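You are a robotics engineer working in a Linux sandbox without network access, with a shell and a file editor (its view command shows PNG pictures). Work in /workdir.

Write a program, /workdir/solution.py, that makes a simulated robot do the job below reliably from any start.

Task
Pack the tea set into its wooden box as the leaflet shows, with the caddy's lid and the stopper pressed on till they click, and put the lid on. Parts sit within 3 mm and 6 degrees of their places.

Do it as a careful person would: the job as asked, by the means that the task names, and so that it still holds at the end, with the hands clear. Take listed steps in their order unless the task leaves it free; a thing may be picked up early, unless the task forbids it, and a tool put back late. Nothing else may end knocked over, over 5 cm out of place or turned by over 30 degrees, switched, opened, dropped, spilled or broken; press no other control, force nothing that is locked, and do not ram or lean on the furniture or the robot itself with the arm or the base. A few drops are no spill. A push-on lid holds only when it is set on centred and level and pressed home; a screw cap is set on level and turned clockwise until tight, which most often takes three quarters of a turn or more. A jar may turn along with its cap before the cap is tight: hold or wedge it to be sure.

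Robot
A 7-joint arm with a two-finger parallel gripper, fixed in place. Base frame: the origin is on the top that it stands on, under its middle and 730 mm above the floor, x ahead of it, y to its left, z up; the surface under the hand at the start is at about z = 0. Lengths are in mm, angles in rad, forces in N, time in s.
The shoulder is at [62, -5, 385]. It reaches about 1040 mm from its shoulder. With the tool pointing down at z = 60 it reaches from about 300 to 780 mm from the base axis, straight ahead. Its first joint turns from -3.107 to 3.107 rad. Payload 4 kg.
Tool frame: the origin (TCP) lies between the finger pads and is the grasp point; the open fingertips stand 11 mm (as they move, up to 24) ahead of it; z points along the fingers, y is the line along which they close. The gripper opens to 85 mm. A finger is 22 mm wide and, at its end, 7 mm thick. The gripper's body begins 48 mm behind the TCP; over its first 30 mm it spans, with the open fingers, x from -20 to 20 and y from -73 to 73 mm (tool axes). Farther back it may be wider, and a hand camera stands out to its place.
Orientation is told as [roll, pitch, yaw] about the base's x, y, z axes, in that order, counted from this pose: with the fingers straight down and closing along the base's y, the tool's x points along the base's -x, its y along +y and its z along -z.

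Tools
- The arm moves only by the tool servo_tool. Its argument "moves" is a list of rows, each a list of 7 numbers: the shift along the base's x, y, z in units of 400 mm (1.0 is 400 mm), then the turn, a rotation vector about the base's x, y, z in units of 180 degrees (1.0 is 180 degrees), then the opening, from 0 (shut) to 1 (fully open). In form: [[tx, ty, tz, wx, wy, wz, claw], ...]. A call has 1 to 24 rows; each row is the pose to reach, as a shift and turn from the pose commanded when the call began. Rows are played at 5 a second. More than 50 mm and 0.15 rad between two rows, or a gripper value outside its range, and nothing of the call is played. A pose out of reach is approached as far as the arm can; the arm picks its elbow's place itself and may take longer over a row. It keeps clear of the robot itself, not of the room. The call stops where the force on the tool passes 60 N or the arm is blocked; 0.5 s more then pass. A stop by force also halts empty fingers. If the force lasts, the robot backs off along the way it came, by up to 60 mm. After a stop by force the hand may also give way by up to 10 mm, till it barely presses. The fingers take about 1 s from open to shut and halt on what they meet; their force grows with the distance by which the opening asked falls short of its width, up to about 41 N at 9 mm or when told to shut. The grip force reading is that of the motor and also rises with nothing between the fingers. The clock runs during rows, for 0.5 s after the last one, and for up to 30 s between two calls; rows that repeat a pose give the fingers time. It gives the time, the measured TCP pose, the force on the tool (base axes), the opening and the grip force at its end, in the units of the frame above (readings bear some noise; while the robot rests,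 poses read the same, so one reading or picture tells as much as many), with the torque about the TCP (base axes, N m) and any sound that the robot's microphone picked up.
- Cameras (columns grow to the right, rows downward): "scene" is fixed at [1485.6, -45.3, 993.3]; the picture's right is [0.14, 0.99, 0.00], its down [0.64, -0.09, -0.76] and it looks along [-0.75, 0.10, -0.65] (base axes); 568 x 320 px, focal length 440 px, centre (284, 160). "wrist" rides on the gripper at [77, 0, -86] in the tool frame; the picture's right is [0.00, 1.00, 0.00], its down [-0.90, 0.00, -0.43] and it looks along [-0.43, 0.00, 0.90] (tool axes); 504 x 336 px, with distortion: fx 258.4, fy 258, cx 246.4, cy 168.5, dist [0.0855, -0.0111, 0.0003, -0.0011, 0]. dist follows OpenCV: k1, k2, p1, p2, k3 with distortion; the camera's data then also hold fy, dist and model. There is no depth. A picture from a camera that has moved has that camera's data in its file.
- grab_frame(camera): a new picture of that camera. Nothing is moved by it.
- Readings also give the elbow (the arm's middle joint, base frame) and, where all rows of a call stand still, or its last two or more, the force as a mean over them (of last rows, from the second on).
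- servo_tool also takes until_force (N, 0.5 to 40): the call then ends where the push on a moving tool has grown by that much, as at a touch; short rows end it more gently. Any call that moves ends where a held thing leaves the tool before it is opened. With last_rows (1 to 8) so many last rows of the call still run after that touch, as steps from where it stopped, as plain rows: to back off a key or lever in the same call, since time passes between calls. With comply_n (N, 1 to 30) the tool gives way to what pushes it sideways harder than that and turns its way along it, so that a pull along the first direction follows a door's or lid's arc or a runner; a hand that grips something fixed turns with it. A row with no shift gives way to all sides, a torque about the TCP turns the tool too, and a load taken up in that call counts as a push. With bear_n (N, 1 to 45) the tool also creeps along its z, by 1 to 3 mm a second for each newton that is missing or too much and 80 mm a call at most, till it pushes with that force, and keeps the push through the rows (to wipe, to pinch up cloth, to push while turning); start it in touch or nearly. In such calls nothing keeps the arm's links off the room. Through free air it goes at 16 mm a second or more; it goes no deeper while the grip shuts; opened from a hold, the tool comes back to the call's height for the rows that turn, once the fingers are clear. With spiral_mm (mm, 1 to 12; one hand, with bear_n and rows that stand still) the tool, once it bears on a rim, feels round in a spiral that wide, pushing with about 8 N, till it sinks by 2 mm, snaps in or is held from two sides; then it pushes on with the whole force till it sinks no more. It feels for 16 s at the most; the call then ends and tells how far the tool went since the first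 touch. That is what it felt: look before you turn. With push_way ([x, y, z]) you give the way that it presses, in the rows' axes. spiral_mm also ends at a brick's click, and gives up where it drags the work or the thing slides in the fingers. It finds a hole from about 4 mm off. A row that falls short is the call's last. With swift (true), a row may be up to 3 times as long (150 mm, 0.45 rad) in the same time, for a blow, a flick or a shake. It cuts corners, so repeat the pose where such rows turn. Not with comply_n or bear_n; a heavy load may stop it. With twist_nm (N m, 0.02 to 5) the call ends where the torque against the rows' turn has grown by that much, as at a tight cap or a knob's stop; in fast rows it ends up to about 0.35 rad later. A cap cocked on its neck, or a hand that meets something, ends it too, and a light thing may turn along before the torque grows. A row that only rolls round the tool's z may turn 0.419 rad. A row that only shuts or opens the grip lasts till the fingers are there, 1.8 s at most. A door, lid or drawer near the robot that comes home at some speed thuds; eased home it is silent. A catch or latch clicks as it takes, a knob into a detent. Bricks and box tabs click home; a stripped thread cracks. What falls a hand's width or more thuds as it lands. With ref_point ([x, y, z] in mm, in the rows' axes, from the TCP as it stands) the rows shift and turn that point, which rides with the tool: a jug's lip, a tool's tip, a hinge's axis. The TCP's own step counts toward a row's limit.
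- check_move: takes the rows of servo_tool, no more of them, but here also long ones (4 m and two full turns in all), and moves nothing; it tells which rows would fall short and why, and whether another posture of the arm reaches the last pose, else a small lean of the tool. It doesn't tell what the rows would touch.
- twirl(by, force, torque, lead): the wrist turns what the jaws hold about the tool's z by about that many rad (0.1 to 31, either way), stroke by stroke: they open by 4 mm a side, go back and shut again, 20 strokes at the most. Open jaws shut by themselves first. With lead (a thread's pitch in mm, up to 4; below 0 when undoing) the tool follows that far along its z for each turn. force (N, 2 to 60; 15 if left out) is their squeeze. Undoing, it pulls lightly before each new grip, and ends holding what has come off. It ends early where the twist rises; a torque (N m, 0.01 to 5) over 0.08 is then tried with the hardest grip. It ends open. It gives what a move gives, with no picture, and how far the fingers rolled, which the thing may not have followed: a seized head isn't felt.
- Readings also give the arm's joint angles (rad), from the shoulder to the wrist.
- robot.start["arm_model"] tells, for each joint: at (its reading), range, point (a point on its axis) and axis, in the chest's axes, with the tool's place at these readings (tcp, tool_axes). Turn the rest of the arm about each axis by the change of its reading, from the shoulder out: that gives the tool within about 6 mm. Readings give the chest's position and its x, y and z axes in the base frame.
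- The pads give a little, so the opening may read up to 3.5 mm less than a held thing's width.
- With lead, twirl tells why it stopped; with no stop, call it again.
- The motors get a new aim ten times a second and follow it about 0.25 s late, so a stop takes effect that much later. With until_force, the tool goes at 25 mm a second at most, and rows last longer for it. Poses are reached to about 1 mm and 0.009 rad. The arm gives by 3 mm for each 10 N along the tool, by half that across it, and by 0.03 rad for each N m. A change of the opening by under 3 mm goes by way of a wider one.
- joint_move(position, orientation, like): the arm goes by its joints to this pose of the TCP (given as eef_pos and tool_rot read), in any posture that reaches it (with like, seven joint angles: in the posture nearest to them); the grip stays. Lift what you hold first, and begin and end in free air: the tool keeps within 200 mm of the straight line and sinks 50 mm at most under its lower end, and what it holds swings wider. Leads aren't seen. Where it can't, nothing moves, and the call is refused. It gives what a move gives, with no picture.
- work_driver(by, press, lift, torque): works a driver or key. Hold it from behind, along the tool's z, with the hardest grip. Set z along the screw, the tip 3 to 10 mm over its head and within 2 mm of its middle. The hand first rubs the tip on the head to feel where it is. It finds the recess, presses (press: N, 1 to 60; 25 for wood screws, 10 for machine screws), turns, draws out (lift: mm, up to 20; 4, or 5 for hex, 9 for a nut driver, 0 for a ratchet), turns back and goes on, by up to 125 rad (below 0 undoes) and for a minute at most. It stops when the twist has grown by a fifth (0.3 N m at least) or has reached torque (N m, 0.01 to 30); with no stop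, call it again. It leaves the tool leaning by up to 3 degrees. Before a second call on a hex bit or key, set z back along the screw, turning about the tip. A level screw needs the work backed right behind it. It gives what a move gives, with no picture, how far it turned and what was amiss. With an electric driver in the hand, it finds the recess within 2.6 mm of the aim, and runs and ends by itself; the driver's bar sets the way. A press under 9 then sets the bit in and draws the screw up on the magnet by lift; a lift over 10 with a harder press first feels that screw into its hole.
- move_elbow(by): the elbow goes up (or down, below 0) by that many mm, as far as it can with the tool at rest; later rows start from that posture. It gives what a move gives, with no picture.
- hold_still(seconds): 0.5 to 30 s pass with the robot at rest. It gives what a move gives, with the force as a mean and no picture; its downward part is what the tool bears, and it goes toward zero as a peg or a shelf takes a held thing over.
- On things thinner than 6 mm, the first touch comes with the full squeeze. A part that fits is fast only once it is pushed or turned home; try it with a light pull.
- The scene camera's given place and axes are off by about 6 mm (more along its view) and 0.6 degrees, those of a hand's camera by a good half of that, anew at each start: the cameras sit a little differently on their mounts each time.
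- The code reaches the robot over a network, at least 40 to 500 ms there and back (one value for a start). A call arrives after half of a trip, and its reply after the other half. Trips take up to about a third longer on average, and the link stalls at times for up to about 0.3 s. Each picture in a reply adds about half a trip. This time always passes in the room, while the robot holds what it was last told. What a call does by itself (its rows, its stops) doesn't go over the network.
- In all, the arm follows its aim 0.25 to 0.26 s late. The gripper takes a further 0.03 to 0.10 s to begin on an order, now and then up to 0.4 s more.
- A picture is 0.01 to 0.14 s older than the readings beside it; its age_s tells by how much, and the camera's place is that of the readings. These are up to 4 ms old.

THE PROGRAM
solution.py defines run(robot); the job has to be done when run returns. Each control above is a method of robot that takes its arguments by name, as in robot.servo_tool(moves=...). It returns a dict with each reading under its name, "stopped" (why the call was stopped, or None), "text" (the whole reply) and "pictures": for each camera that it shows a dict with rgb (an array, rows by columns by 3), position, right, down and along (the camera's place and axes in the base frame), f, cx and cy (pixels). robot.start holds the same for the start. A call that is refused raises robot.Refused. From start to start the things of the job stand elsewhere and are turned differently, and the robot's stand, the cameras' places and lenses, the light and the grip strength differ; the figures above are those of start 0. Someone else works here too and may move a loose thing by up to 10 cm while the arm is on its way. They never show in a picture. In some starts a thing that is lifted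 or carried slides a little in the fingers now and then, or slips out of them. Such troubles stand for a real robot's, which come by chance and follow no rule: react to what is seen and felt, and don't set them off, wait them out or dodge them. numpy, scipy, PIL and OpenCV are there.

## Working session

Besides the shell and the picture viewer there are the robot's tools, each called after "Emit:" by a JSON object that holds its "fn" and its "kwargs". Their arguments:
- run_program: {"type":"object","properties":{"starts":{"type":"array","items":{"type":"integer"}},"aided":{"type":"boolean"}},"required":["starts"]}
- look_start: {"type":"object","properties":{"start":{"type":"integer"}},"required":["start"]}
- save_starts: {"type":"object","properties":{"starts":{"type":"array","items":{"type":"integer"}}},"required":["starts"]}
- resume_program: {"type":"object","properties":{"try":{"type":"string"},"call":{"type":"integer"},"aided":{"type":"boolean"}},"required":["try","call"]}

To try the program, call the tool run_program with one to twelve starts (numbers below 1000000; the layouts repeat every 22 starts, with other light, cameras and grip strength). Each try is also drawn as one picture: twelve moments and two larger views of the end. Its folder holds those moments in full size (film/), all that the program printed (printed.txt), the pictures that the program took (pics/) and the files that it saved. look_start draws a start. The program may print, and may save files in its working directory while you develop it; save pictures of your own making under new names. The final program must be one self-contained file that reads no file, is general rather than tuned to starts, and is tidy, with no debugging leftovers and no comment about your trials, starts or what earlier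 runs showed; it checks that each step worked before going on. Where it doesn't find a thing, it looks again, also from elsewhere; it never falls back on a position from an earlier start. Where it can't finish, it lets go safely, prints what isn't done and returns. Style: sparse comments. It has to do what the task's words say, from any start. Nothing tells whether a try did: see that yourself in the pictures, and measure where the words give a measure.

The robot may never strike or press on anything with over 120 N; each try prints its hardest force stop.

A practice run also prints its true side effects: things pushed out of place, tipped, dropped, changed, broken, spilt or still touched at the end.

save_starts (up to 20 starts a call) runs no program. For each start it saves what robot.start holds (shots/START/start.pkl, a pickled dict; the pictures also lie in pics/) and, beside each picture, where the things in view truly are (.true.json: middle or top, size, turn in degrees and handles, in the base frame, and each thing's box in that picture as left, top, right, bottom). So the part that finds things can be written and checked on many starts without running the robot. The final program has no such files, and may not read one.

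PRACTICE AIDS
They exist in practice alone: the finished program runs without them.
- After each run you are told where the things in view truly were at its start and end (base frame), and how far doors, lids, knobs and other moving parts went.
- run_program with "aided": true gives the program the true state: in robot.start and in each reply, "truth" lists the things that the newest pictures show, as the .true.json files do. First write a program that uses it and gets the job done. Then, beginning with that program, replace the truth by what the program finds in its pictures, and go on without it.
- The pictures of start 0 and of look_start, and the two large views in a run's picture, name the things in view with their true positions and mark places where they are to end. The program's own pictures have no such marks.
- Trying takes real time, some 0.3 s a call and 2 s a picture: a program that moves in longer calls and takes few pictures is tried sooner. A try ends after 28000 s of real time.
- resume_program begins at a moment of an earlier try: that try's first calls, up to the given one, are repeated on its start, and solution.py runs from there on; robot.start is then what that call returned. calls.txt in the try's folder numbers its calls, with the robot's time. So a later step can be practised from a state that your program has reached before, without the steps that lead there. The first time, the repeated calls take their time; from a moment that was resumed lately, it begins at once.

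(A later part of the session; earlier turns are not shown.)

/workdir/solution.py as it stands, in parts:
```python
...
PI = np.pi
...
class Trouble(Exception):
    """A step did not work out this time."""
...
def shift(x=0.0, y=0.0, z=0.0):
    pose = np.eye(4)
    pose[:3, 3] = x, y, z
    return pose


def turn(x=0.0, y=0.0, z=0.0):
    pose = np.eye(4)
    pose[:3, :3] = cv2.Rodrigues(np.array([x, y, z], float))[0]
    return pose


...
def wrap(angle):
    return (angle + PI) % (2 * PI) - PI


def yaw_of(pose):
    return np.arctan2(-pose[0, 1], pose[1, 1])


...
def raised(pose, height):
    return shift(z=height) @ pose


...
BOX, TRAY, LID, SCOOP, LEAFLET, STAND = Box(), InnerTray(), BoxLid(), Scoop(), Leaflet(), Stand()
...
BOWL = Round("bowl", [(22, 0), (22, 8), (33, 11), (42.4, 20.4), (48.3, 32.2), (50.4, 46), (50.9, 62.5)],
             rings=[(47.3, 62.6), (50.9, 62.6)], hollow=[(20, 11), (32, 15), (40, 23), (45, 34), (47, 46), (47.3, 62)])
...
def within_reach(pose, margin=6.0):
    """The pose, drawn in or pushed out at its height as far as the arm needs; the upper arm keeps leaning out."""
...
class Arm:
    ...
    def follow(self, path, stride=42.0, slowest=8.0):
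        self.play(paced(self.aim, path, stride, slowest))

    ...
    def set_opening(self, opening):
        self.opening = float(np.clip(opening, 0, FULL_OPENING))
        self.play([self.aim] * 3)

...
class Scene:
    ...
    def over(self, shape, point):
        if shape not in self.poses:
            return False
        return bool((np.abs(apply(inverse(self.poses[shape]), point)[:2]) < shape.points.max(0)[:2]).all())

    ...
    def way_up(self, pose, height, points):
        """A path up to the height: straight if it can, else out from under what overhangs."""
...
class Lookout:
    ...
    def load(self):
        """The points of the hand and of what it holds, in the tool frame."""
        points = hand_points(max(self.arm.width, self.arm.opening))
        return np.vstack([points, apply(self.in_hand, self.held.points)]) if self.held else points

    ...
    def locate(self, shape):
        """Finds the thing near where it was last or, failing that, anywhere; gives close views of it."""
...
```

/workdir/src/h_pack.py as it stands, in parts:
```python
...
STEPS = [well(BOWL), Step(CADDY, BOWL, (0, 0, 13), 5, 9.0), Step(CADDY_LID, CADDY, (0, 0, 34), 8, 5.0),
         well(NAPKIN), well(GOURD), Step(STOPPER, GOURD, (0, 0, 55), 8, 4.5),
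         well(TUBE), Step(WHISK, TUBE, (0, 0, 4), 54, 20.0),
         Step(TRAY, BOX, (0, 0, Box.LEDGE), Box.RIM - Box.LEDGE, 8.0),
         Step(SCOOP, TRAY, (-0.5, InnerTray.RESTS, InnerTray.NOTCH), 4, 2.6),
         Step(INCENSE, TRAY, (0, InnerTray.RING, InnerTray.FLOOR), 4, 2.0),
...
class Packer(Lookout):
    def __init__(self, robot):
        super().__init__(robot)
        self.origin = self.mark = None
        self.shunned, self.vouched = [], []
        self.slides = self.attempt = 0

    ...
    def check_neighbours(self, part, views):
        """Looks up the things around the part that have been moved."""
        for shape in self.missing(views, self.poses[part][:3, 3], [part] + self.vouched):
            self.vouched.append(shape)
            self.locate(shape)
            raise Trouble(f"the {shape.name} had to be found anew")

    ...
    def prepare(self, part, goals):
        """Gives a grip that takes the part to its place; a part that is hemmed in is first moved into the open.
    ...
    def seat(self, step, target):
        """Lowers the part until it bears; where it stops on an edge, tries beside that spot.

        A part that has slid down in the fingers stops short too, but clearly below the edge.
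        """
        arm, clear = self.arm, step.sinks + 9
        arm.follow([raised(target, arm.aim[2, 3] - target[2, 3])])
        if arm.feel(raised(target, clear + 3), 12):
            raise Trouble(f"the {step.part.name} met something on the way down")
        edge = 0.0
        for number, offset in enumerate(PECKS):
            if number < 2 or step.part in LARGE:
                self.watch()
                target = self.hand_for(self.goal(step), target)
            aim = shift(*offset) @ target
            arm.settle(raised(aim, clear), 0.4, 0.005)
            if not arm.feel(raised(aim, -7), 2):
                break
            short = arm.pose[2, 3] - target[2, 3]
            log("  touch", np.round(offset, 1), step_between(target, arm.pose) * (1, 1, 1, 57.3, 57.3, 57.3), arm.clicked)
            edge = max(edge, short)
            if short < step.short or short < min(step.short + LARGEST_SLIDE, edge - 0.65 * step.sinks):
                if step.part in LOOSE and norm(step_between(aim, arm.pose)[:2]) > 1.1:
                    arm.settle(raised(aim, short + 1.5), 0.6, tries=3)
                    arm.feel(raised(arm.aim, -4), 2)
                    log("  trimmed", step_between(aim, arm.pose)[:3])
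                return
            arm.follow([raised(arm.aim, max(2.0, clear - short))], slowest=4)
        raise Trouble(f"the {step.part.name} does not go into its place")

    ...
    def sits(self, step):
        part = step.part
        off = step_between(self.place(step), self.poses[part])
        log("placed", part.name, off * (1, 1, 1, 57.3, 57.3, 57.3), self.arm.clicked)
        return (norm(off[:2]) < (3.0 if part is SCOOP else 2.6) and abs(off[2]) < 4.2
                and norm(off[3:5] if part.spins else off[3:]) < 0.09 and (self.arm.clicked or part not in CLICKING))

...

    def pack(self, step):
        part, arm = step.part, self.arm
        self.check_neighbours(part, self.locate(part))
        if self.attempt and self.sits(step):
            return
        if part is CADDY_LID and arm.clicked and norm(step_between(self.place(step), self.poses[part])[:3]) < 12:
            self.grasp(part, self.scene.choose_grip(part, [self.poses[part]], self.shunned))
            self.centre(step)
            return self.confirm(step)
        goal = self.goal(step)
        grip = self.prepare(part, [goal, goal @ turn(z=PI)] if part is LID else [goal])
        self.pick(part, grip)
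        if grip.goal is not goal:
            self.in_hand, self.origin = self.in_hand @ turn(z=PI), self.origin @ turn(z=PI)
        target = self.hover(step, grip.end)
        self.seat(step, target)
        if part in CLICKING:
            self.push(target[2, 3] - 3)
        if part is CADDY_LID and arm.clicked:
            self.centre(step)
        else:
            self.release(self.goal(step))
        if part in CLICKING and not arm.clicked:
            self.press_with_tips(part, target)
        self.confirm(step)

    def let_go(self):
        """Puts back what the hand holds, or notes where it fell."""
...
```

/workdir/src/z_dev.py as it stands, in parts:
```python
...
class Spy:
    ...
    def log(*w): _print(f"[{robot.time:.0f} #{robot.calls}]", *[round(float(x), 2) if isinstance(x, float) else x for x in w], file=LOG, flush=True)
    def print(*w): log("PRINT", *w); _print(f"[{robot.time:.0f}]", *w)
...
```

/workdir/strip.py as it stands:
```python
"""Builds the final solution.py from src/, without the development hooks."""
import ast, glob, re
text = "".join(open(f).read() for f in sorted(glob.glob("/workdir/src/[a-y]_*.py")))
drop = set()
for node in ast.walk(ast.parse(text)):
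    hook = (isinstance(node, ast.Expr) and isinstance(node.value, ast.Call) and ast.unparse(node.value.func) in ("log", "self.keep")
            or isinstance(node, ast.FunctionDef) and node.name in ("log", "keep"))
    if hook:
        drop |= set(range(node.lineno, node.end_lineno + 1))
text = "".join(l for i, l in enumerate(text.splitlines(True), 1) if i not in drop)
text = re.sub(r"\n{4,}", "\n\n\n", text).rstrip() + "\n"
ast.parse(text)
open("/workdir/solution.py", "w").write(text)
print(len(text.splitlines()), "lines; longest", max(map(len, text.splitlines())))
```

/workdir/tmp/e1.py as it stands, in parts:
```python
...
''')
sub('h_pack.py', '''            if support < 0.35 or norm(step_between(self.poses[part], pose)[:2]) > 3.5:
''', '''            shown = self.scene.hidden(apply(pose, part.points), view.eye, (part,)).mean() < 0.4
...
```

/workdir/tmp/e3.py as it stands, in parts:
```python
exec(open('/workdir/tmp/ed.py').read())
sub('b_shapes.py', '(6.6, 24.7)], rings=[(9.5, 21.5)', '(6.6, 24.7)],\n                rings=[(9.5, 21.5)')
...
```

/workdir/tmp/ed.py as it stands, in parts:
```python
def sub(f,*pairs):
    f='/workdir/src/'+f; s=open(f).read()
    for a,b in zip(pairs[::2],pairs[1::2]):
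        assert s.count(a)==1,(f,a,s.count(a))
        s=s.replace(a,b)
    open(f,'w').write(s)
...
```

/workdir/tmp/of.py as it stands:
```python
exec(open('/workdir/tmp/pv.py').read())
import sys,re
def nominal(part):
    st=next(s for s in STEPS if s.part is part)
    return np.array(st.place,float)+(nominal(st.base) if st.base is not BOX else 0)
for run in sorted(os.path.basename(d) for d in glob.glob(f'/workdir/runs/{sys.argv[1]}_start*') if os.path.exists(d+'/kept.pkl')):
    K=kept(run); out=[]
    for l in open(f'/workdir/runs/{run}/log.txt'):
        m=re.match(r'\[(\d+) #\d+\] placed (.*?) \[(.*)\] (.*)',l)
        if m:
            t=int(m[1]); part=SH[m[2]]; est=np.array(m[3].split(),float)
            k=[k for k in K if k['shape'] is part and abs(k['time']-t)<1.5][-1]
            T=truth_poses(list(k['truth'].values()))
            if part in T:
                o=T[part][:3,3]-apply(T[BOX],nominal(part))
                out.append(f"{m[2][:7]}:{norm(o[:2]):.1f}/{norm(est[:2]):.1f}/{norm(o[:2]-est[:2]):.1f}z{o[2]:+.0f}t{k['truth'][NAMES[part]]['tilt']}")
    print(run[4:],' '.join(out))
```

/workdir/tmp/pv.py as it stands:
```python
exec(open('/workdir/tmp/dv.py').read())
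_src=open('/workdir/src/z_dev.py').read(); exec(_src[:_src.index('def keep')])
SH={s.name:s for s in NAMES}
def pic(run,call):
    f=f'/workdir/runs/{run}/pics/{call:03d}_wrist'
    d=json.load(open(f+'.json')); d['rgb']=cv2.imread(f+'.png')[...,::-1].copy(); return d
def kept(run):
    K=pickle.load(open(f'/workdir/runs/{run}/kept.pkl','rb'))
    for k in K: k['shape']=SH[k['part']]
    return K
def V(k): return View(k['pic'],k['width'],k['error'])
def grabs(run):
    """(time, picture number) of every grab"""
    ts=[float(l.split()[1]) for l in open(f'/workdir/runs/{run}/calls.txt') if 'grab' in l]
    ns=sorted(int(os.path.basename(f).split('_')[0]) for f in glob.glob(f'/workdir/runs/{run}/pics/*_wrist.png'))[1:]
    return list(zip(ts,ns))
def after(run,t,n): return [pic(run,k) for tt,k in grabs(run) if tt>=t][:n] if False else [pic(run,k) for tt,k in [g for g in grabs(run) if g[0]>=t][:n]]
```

View /workdir/tmp/m.png

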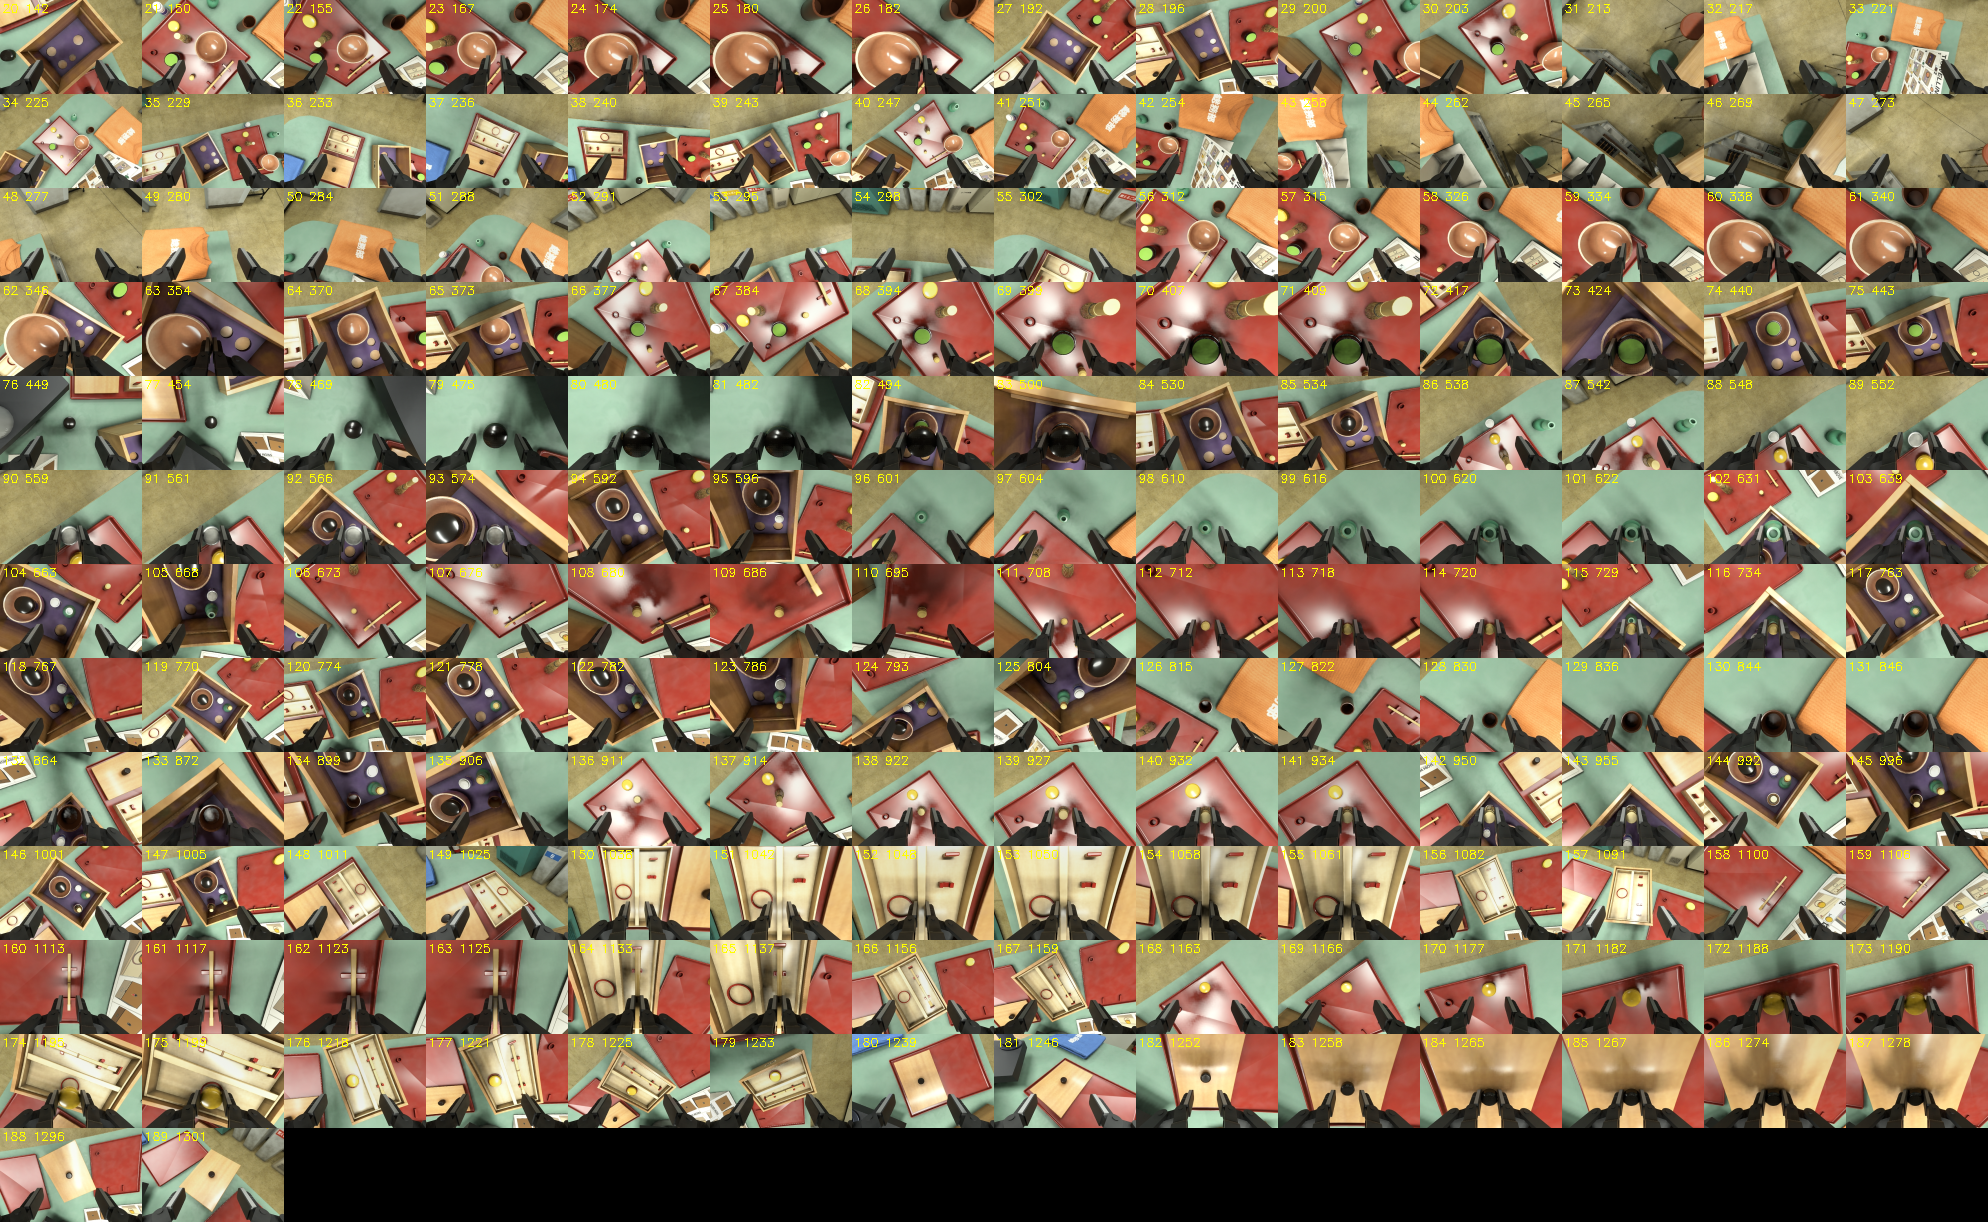

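```bash
cd /workdir; grep -H -B8 -A6 "thud" runs/0{18,19,22,24}*/log.txt | cut -c1-210 | cut -d/ -f2-; grep -h -A12 "grip scoop" runs/024_start42/log.txt | head -5; grep -B14 -A1 "placed scoop" runs/024_start42/log.txt | cut -c1-200; grep -h "placed scoop" runs/02[24]*/log.txt
```

```text
024_start40/log.txt-[1176 #613] route 0.0 41 [ 0.58  1.13 -0.24  1.32 -0.48  1.51  2.55] [ 1.49  0.68  0.    1.99 -0.    0.47 -0.69]
024_start40/log.txt-[1186 #618]   seen [-0.28 -0.44 -0.  ] 0.82
024_start40/log.txt-[1186 #618]     near lid tray 48 0.88 [ 1.54 -0.2 ]
024_start40/log.txt-[1191 #621]   seen [-0.02 -0.45 -0.  ] 0.82
024_start40/log.txt-[1197 #624]   gripped 27.9 30.9 [-0.59  0.27  0.31]
024_start40/log.txt-[1199 #626]   watch [ 0.02  0.05  0.01  0.12 -0.12  0.21] 0.8
024_start40/log.txt-[1199 #626]       truth-est [-0.03  0.34 -0.45] tilt 0 0.2
024_start40/log.txt-[1199 #626] route 0.0 32 [ 1.69  0.84  0.28  2.   -0.61  0.38 -0.12] [ 0.57  0.36  0.    2.21 -0.    0.58  0.25]
024_start40/log.txt:[1204 #628]       HEARD ['heard: thud']
024_start40/log.txt-[1204 #628]       STOP stopped in row 10: the held thing left the tool; the commanded pose is now the measured on [0.3, -0.6, 0.7] [217.2, 336.7, 194.2] [1.421, 0.483, 0.394, 2.07, -0.3
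024_start40/log.txt-[1204 #628] PRINT Trying again: a move was cut short (stopped in row 10: the held thing left the tool; the commanded pose is now the measured one).
024_start40/log.txt-[1204 #628] route 0.0 19 [ 1.42  0.48  0.39  2.07 -0.31  0.64 -0.01] [0.57 0.31 0.   1.91 0.   0.92 0.  ]
024_start40/log.txt-[1211 #632] route 0.0 30 [ 0.99  0.33  0.54  1.93 -0.21  0.94  0.22] [-0.5   0.45  0.    2.23 -0.76  1.1   2.7 ]
024_start40/log.txt-[1216 #635]   track box [-0.09 -0.07  0.    0.  ] 0.92
024_start40/log.txt-[1216 #635]   track box [-0.01  0.01  0.   -0.01] 0.92
[722 #478] grip scoop 4.05 7 [-45.56 -43.48   5.  ]
[724 #479] route 0.0 15 [-0.03  0.76  0.29  1.51 -0.26  0.9   0.21] [-0.17  0.77  0.    1.79  0.11  0.51 -0.72]
[726 #482]   seen [-0.16  0.07 -0.  ] 0.93
[730 #485]   seen [-0.32  0.3   0.  ] 0.9
[734 #488]   gripped 8.0 41.0 [-0.02 -0.17 -0.14]
[740 #493]       truth-est [0.23 0.04 0.6 ] tilt 0 0.3
[740 #493]   box [-0.07 -0.07 -0.01] 1.0
[743 #496]   watch [ 1.46  0.13 -0.02] 1.17 0.8 0.87 8.0
[743 #496]       truth-est [ 0.97 -0.13  0.5 ] tilt 0 0.3
[750 #503]   touch [0. 0.] [ 0.2   0.72  3.9   0.18  0.02 -0.03] False
[751 #505]   watch [1.67 0.1  0.71] 1.76 0.75 0.87 8.0
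[751 #505]       truth-est [0.56 0.2  0.62] tilt 0 0.2
[760 #513]   touch [1.4 0. ] [ 1.63  0.03 -0.45 -0.4  -0.1   0.08] False
[763 #515] route 0.0 37 [ 0.91  0.41  0.54  2.37 -0.33  0.4  -0.87] [-0.12  0.28  0.    2.1  -0.45  1.04  2.38]
[772 #520] route 0.0 27 [-0.68  0.38 -0.73  2.07 -0.19  0.97  2.07] [0.41 0.22 0.   2.06 0.   0.86 0.  ]
[777 #523]   track box [ 0.2   0.08  0.   -0.  ] 0.99
[777 #523]   track scoop [ 1.21 -0.89  0.   -0.2 ] 0.73
[777 #523]       truth-est [1.2  1.47 0.49] tilt 0 0.0
[777 #523]   loosened scoop [327.8  113.53 111.01] 0.73 [329.03 114.77 116.32] 1.0 0.79
[777 #523] placed scoop [ 1.68 -1.57 -0.   -0.   -0.   -0.13] False
[777 #523] route 0.0 18 [ 0.19  0.24 -0.25  2.05  0.07  0.86 -0.07] [ 0.12  0.6   0.    2.14 -1.38  0.31  2.07]
[1491 #849] placed scoop [-0.6  -0.51  0.    0.    0.   -0.66] 0.72
[1180 #563] placed scoop [ 0.03 -0.21  0.    0.    0.   -0.22] 0.86
[1115 #634] placed scoop [-0.84 -1.1  -0.    0.   -0.   -0.52] 0.82
[747 #515] placed scoop [ 0.61 -0.03  0.    0.   -0.   -0.93] 0.81
[971 #597] placed scoop [-2.4   0.15  0.   -0.    0.   -0.06] 0.87
[1028 #547] placed scoop [ 0.91  0.3   0.   -0.    0.   -0.38] 0.72
[1010 #610] placed scoop [ 2.27  0.31  0.   -0.    0.    0.63] 0.85
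[840 #539] placed scoop [-1.09  0.08  0.   -0.    0.   -0.16] 0.79
[1182 #710] placed scoop [ 0.23  2.24  0.   -0.    0.    0.14] 0.88
[805 #540] placed scoop [-0.49 -0.79  0.   -0.    0.   -0.27] 0.81
[1193 #635] placed scoop [ 0.26 -0.18 -0.    0.   -0.    0.04] 0.84
[877 #511] placed scoop [-1.54 -1.13 -0.    0.    0.   -0.6 ] False
[897 #594] placed scoop [0.31 0.01 0.   0.   0.   0.49] False
[1318 #659] placed scoop [ 0.2   0.45  2.55  1.22 -2.24  0.06] False
[925 #540] placed scoop [-1.28 -1.23  0.   -0.    0.   -0.06] False
[786 #549] placed scoop [-0.45 -0.04  0.    0.    0.   -0.3 ] False
[904 #556] placed scoop [ 1.64 -1.64 -0.   -0.   -0.01  0.23] False
[1096 #567] placed scoop [-0.03 -0.85  0.    0.    0.   -0.22] False
[869 #536] placed scoop [-1.05 -0.1   0.    0.    0.    0.01] False
[1076 #555] placed scoop [-1.49 -1.38 -0.    0.   -0.   -0.61] False
[777 #523] placed scoop [ 1.68 -1.57 -0.   -0.   -0.   -0.13] False
[743 #527] placed scoop [-0.23  0.54  0.    0.    0.   -0.26] False
```

```bash
cd /workdir; export OMP_NUM_THREADS=1; python3 tmp/of.py 024; python3 tmp/of.py 022
```

```text
start22 bowl:0.5/1.2/0.8z+0t0 caddy:0.5/1.1/0.6z+0t0 caddy l:0.5/0.6/0.8z+0t0 napkin :0.9/0.5/0.4z+0t0 gourd:1.3/0.9/0.9z+0t0 stopper:2.1/0.9/1.6z+0t0 whisk t:0.1/0.7/0.7z+0t0 whisk:1.1/1.0/0.1z+0t0 inner t:0.0/0.3/0.3z+0t0 scoop:1.5/1.9/1.9z+0t0 incense:1.5/1.0/1.2z+0t0 box lid:1.0/0.9/0.2z+0t0
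start23 bowl:1.1/0.9/0.6z+0t0 caddy:1.1/0.8/0.5z+0t0 caddy l:0.2/0.7/0.5z+0t0 napkin :1.2/1.0/0.2z+0t0 gourd:0.4/0.5/0.3z+0t0 stopper:0.8/0.8/0.8z+0t0 whisk t:1.0/0.6/0.5z+0t0 whisk:1.0/0.8/0.3z+0t0 inner t:0.0/0.5/0.5z+0t0 scoop:0.8/0.3/1.0z+0t0 incense:1.1/0.9/0.9z+0t0 box lid:1.0/1.0/0.2z+0t0
start25 bowl:0.7/0.6/0.2z+0t0 caddy:0.7/0.9/0.7z+0t0 caddy l:0.7/1.1/0.5z+0t0 napkin :0.6/1.0/0.9z+0t0 gourd:1.5/0.9/0.8z+0t0 stopper:277.8/265.0/12.7z-61t90 stopper:1.9/1.0/1.1z+0t0 whisk t:1.3/1.4/0.5z+0t0 whisk:1.1/1.1/0.8z+0t0 inner t:0.0/0.1/0.1z+0t0 scoop:0.4/0.5/0.8z+0t0 incense:0.6/0.5/0.2z+0t0 box lid:1.0/1.3/0.6z+0t0
start29 bowl:0.5/1.1/0.8z+0t0 caddy:0.5/1.1/0.7z+0t0 caddy l:0.8/0.9/0.2z+0t0 napkin :0.9/0.6/0.5z+0t0 gourd:0.3/0.8/0.9z+0t0 stopper:0.9/0.7/0.3z+0t0 whisk t:304.9/305.8/0.8z-4t0 whisk t:1.0/0.7/1.2z+0t0 whisk:0.4/1.1/1.0z+0t0 inner t:0.0/0.4/0.4z+0t0 scoop:1.0/1.8/1.0z+0t0 incense:115.2/115.8/0.6z-104t0 incense:115.2/115.6/0.6z-104t0 incense:115.2/115.6/0.6z-104t0 incense:115.2/115.7/0.7z-104t0 incense:115.2/115.6/0.5z-104t0 incense:115.2/115.8/0.8z-104t0 incense:115.2/115.7/0.6z-104t0
start30 bowl:0.8/1.2/0.6z+0t0 caddy:0.8/0.9/0.4z+0t0 caddy l:1.9/1.8/0.4z+0t0 napkin :0.6/1.3/0.7z+0t0 gourd:0.8/0.3/0.6z+0t0 stopper:0.8/0.4/0.8z+0t0 whisk t:2.5/0.9/1.6z+0t0 whisk:1.6/0.5/1.2z+0t0 inner t:1.0/0.7/0.4z+0t0 scoop:1.4/0.5/1.3z+0t0 incense:1.5/1.8/0.8z+0t0 box lid:0.0/0.2/0.2z+0t0
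start32 bowl:1.4/1.0/0.4z+0t0 caddy:0.8/0.7/1.1z+0t0 caddy l:0.4/0.8/0.5z+0t0 napkin :1.6/1.6/0.5z+0t0 gourd:1.0/0.6/0.5z+0t0 stopper:1.4/1.1/0.4z+0t0 whisk t:0.6/0.3/0.4z+0t0 whisk:2.9/2.3/0.7z+0t0 inner t:1.4/1.3/0.1z+0t0 scoop:1.0/2.3/1.4z+0t0 incense:0.9/1.7/0.9z+0t0 box lid:1.0/0.4/0.8z+0t0
start33 bowl:1.0/0.6/0.4z+0t0 caddy:0.7/1.3/1.3z+0t0 caddy l:251.6/251.6/0.6z-51t0 caddy l:1.0/0.6/1.0z+0t0 napkin :1.9/1.9/1.6z+0t0 gourd:0.8/0.3/0.6z+0t0 stopper:1.8/1.1/1.1z+0t0 whisk t:0.9/0.5/1.1z+0t0 whisk:0.5/0.5/0.9z+0t0 inner t:1.4/0.6/1.1z+0t0 scoop:0.9/0.9/1.3z+0t0 incense:1.1/0.5/0.9z+0t0 box lid:1.0/0.8/0.6z+0t0
start36 bowl:351.3/351.5/0.2z-4t0 bowl:1.6/1.1/0.5z+0t0 caddy:0.7/0.4/0.9z+0t0 caddy l:0.8/1.4/0.7z+0t0 napkin :0.6/0.8/0.3z+0t0 gourd:1.4/1.2/0.5z+0t0 stopper:0.8/0.9/1.6z+6t174 stopper:1.1/0.5/0.9z+7t178 stopper:0.8/0.4/0.6z+7t177 stopper:1.9/0.9/1.8z+7t177 stopper:1.1/1.1/1.2z+7t178 stopper:1.1/1.1/1.1z+6t176 stopper:2.0/2.1/1.7z+6t174
start38 bowl:2.0/1.2/0.9z+0t0 caddy:2.9/2.4/0.7z+0t0 caddy l:0.7/0.5/1.2z+0t0 napkin :0.3/1.0/0.7z+0t0 gourd:0.6/0.2/0.6z+0t0 stopper:1.7/1.1/1.1z+0t0 whisk t:0.3/0.6/0.6z+0t0 whisk:0.3/0.3/0.2z+0t0 inner t:0.0/0.2/0.2z+0t0 scoop:0.7/1.1/1.3z+0t0 incense:1.0/1.5/0.6z+0t0 box lid:0.0/0.9/0.9z+0t0
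start40 bowl:0.7/0.1/0.8z+0t0 caddy:0.7/0.5/0.9z+0t0 caddy l:0.4/1.0/0.7z+0t0 napkin :0.4/0.9/1.2z+0t0 gourd:0.3/1.3/1.0z+0t0 stopper:0.3/0.8/0.5z+0t0 whisk t:1.1/1.0/0.9z+0t0 whisk:1.8/1.2/0.7z+0t0 inner t:1.0/0.8/0.4z+0t0 scoop:1.0/2.0/1.2z+0t0 incense:0.7/0.6/0.1z+0t0 box lid:329.5/330.4/0.9z-124t0 box lid:1.0/0.9/0.4z+0t0
start42 bowl:1.4/1.4/1.3z+0t0 caddy:0.7/1.0/0.4z+0t0 caddy l:0.7/1.2/0.8z+0t0 napkin :0.7/0.3/0.5z+0t0 gourd:0.6/0.4/0.9z+0t0 stopper:0.4/0.3/0.4z+0t0 whisk t:0.3/0.4/0.1z+0t0 whisk:1.2/0.6/0.6z+0t0 inner t:1.4/0.8/0.7z+0t0 scoop:3.1/2.3/1.8z+0t0 incense:1.4/1.4/0.1z+0t0 box lid:0.0/0.8/0.8z+0t0
start43 bowl:1.2/1.0/0.4z+0t0 caddy:0.8/0.9/0.4z+0t0 caddy l:1.3/0.6/0.7z+0t0 napkin :1.2/1.2/1.3z+0t0 gourd:0.4/0.3/0.7z+0t0 stopper:1.5/0.2/1.3z+0t0 whisk t:2.0/1.2/1.0z+0t0 whisk:1.0/1.3/0.3z+0t0 inner t:1.0/0.7/0.6z+0t0 scoop:0.8/0.6/0.3z+0t0 incense:1.5/1.6/0.2z+0t0 box lid:1.4/1.0/0.5z+0t0
start1 bowl:0.2/0.7/0.5z+0t0 caddy:0.8/0.4/0.8z+0t0 caddy l:2.3/2.8/0.6z+0t0 caddy l:2.2/2.7/0.8z+1t0 caddy l:1.2/1.2/0.2z+1t0 napkin :1.2/0.8/0.4z+0t0 gourd:1.8/1.4/0.6z+0t0 stopper:1.9/1.1/0.9z+0t0 whisk t:1.0/1.1/0.1z+0t0 whisk:0.5/0.3/0.5z+0t0 inner t:1.0/0.6/0.5z+0t0 scoop:1.2/0.8/0.7z+0t0 incense:0.1/0.9/0.8z+0t0 box lid:1.0/0.8/0.4z+0t0
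start10 bowl:0.4/0.5/0.1z+0t0 caddy:0.4/0.6/0.2z+0t0 caddy l:0.4/0.3/0.2z+0t0 napkin :0.8/0.4/0.4z+0t0 gourd:1.0/0.5/0.7z+0t0 stopper:1.0/1.0/0.2z+0t0 whisk t:0.8/0.8/0.2z+0t0 whisk:2.1/1.4/0.8z+0t0 inner t:1.0/0.6/0.7z+0t0 scoop:1.0/0.2/1.1z+0t0 incense:0.2/1.4/1.2z+0t0 box lid:1.0/0.9/0.3z+0t0
start11 bowl:0.7/0.7/0.8z+0t0 caddy:0.7/1.4/0.9z+0t0 caddy l:0.7/0.8/0.8z+0t0 napkin :0.8/1.6/0.9z+0t0 gourd:1.1/1.2/0.2z+0t0 stopper:1.9/1.3/0.8z+0t0 whisk t:0.9/1.2/1.1z+0t0 whisk:0.9/0.9/0.5z+0t0 inner t:0.0/0.1/0.1z+0t0 scoop:0.1/1.4/1.4z+0t0 incense:1.7/1.1/0.6z+0t0 box lid:1.0/0.1/1.1z+0t0
start12 bowl:0.4/1.2/0.9z+0t0 caddy:0.4/0.6/0.2z+0t0 caddy l:1.3/0.5/0.9z+0t0 napkin :1.6/1.4/0.2z+0t0 gourd:0.8/0.5/0.7z+0t0 stopper:0.8/1.0/0.8z+0t0 whisk t:1.0/0.5/0.7z+0t0 whisk:1.0/0.6/0.7z+0t0 inner t:0.0/0.3/0.3z+0t0 scoop:0.3/0.6/0.9z+0t0 incense:0.3/0.9/0.9z+0t0 box lid:1.4/0.9/0.7z+0t0
start16 bowl:0.7/0.4/0.9z+0t0 caddy:0.7/0.4/1.0z+0t0 caddy l:1.4/0.9/0.7z+0t0 napkin :1.2/0.2/1.3z+0t0 gourd:0.4/1.1/1.1z+0t0 stopper:0.4/0.5/0.2z+0t0 whisk t:0.8/1.1/0.7z+0t0 whisk:1.7/2.0/0.4z+0t0 inner t:1.0/0.7/0.3z+0t0 scoop:2.1/2.4/0.7z+0t0 incense:0.9/1.3/0.5z+0t0 box lid:1.0/1.0/0.5z+0t0
start18 bowl:1.4/0.8/1.2z+0t0 caddy:0.7/0.7/0.5z+0t0 caddy l:1.4/0.8/1.2z+0t0 napkin :2.2/1.6/1.1z+0t0 gourd:2.7/1.5/1.2z+0t0 stopper:1.7/0.6/1.2z+0t0 whisk t:0.8/0.6/0.3z+0t0 whisk:0.8/0.3/0.6z+0t0 inner t:1.0/0.7/0.5z+0t0 scoop:0.6/1.0/0.4z+0t0 incense:0.7/0.7/0.5z+0t0 box lid:1.0/0.3/1.0z+0t0
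start20 bowl:1.4/1.2/0.3z+0t0 caddy:1.4/1.6/0.5z+0t0 caddy l:2.7/1.6/1.2z+0t0 napkin :0.7/0.3/0.9z+0t0 gourd:0.4/0.4/0.1z+0t0 stopper:0.4/0.3/0.2z+0t0 whisk t:1.4/0.4/1.1z+0t0 whisk:1.2/1.1/0.5z+0t0 inner t:1.4/0.4/1.0z+0t0 scoop:2.1/2.3/0.7z+0t0 incense:1.9/1.8/0.5z+0t0 box lid:1.0/0.9/0.3z+0t0
start21 bowl:1.2/1.2/0.2z+0t0 caddy:0.8/0.9/0.6z+0t0 caddy l:2.1/1.6/0.7z+0t0 napkin :1.1/1.2/0.3z+0t0 gourd:0.8/0.7/0.3z+0t0 stopper:0.8/0.5/0.3z+0t0 whisk t:1.0/0.7/1.3z+0t0 whisk:0.5/1.0/0.6z+0t0 inner t:1.0/0.7/0.9z+0t0 scoop:1.8/1.1/1.9z+0t0 incense:0.9/1.1/1.0z+0t0 box lid:1.0/0.5/0.7z+0t0
start3 bowl:0.7/0.7/0.6z+0t0 caddy:1.6/0.8/0.9z+0t0 caddy l:2.2/1.3/0.9z+0t0 napkin :0.9/0.9/1.8z+0t0 gourd:1.2/0.7/1.0z+0t0 stopper:1.9/0.6/1.3z+0t0 whisk t:2.2/1.6/1.4z+0t0 whisk:1.2/0.6/0.6z+0t0 inner t:1.0/1.1/0.2z+0t0 scoop:1.1/2.3/1.4z+0t0 incense:1.6/1.5/0.2z+0t0 box lid:1.0/1.3/1.1z+0t0
start5 bowl:1.0/1.0/0.5z+0t0 caddy:1.6/0.5/1.2z+0t0 caddy l:1.6/0.7/1.0z+0t0 napkin :1.0/0.6/0.7z+0t0 gourd:0.8/0.9/0.7z+0t0 stopper:0.8/1.1/0.4z+0t0 whisk t:1.2/0.6/1.1z+0t0 whisk:0.5/1.1/1.0z+0t0 inner t:0.0/0.7/0.7z+0t0 scoop:0.3/0.9/1.2z+0t0 incense:0.3/0.8/1.1z+0t0 box lid:1.0/1.2/0.7z+0t0
start7 bowl:0.7/0.6/0.8z+0t0 caddy:1.8/1.0/0.8z+0t0 caddy l:1.8/1.8/0.7z+1t0 napkin :0.5/8.3/8.7z+0t0
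start8 bowl:0.8/0.8/0.9z+0t0 caddy:1.8/1.1/0.8z+0t0 caddy l:1.5/0.9/0.7z+0t0 napkin :0.8/0.8/0.5z+0t0 gourd:0.3/0.7/0.3z+0t0 stopper:1.1/1.0/0.9z+0t0 whisk t:0.3/1.0/1.3z+0t0 whisk:1.0/0.2/0.9z+0t0 inner t:1.0/0.5/0.6z+0t0 scoop:0.6/0.3/0.9z+0t0 incense:1.5/1.0/0.7z+0t0 box lid:1.0/0.7/0.5z+0t0
```

```bash
cd /workdir; cp -r src old/src_025; cat tmp/ed.py; python3 - <<'E'
exec(open('/workdir/tmp/ed.py').read())
sub('h_pack.py','''            aim = shift(*offset) @ target
''','''            aim = target @ shift(y=offset[0]) if step.part is SCOOP else shift(*offset) @ target
''')
sub('h_pack.py','''        self.origin = self.mark = None
''','''        self.origin = self.mark = self.tray_yaw = None
''')
sub('h_pack.py','''    def pack(self, step):
        part, arm = step.part, self.arm
        self.check_neighbours(part, self.locate(part))
        if self.attempt and self.sits(step):
''','''    def orient_lid(self):
        """The lid looks alike both ways round; its front is taken to lie as the inner tray's did."""
        pose = self.poses[LID]
        front = yaw_of(self.poses[BOX]) if self.scene.over(BOX, pose[:3, 3]) else self.tray_yaw
        if abs(wrap(yaw_of(pose) - front)) > PI / 2:
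            self.poses[LID] = pose @ turn(z=PI)

    def pack(self, step):
        part, arm = step.part, self.arm
        self.check_neighbours(part, self.locate(part))
        if part is TRAY and self.tray_yaw is None:
            self.tray_yaw = yaw_of(self.poses[TRAY])
        if part is LID:
            self.orient_lid()
        if self.attempt and self.sits(step):
''')
sub('h_pack.py','''        grip = self.prepare(part, [goal, goal @ turn(z=PI)] if part is LID else [goal])
''','''        grip = self.prepare(part, [goal, goal @ turn(z=PI)] if part is LID and self.attempt > 3 else [goal])
''')
E
cat > src/z_drop.py <<'E'


import os
DROPS = {BOWL: 2, TRAY: 2, LID: 2}
STEPS[:] = [s for s in STEPS if s.part in DROPS]
_hover = Packer.hover
_rng = None
def hover(self, step, end):
    global _rng
    if _rng is None:
        _rng = np.random.default_rng(int(abs(self.poses[BOX][0, 3] * 1000)) % 100000)
    if DROPS.get(step.part, 0) > 0:
        DROPS[step.part] -= 1
        arm = self.arm
        h = _rng.uniform(30, 115)
        a = _rng.uniform(0, 2 * PI); d = _rng.uniform(0, 25)
        up = self.scene.way_up(arm.aim, arm.aim[2, 3] + h, self.load())
        arm.follow(up + [within_reach(shift(d * np.cos(a), d * np.sin(a)) @ up[-1], 3)], slowest=4)
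        log("DROP", step.part.name, h, d)
        arm.set_opening(arm.width + 8)
        arm.follow([within_reach(raised(arm.aim, 60), 3)])
        arm.set_opening(0)
        raise Trouble("TEST drop")
    return _hover(self, step, end)
Packer.hover = hover
_carry = Packer.carry_out
def carry_out(self, step):
    try:
        _carry(self, step)
    except Trouble as t:
        print("FAILED", t)
        self.let_go()
        if step.part is TRAY and self.tray_yaw is None: self.tray_yaw = 0.0
Packer.carry_out = carry_out
E
cat > build.sh <<'E'
cd /workdir; cat src/[a-y]_*.py > solution.py; if [ "$1" = dev ] || [ "$1" = drop ]; then cat src/z_dev.py >> solution.py; fi; if [ "$1" = drop ]; then cat src/z_drop.py >> solution.py; fi; python3 -c "import ast;ast.parse(open('solution.py').read())"
E
sh build.sh drop; grep -n "src/" strip.py
```

```text
def sub(f,*pairs):
    f='/workdir/src/'+f; s=open(f).read()
    for a,b in zip(pairs[::2],pairs[1::2]):
        assert s.count(a)==1,(f,a,s.count(a))
        s=s.replace(a,b)
    open(f,'w').write(s)
def between(f,a,b,new):
    f='/workdir/src/'+f; s=open(f).read(); i=s.index(a); j=s.index(b,i)
    open(f,'w').write(s[:i]+new+s[j:])
1:"""Builds the final solution.py from src/, without the development hooks."""
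3:text = "".join(open(f).read() for f in sorted(glob.glob("/workdir/src/[a-y]_*.py")))
```

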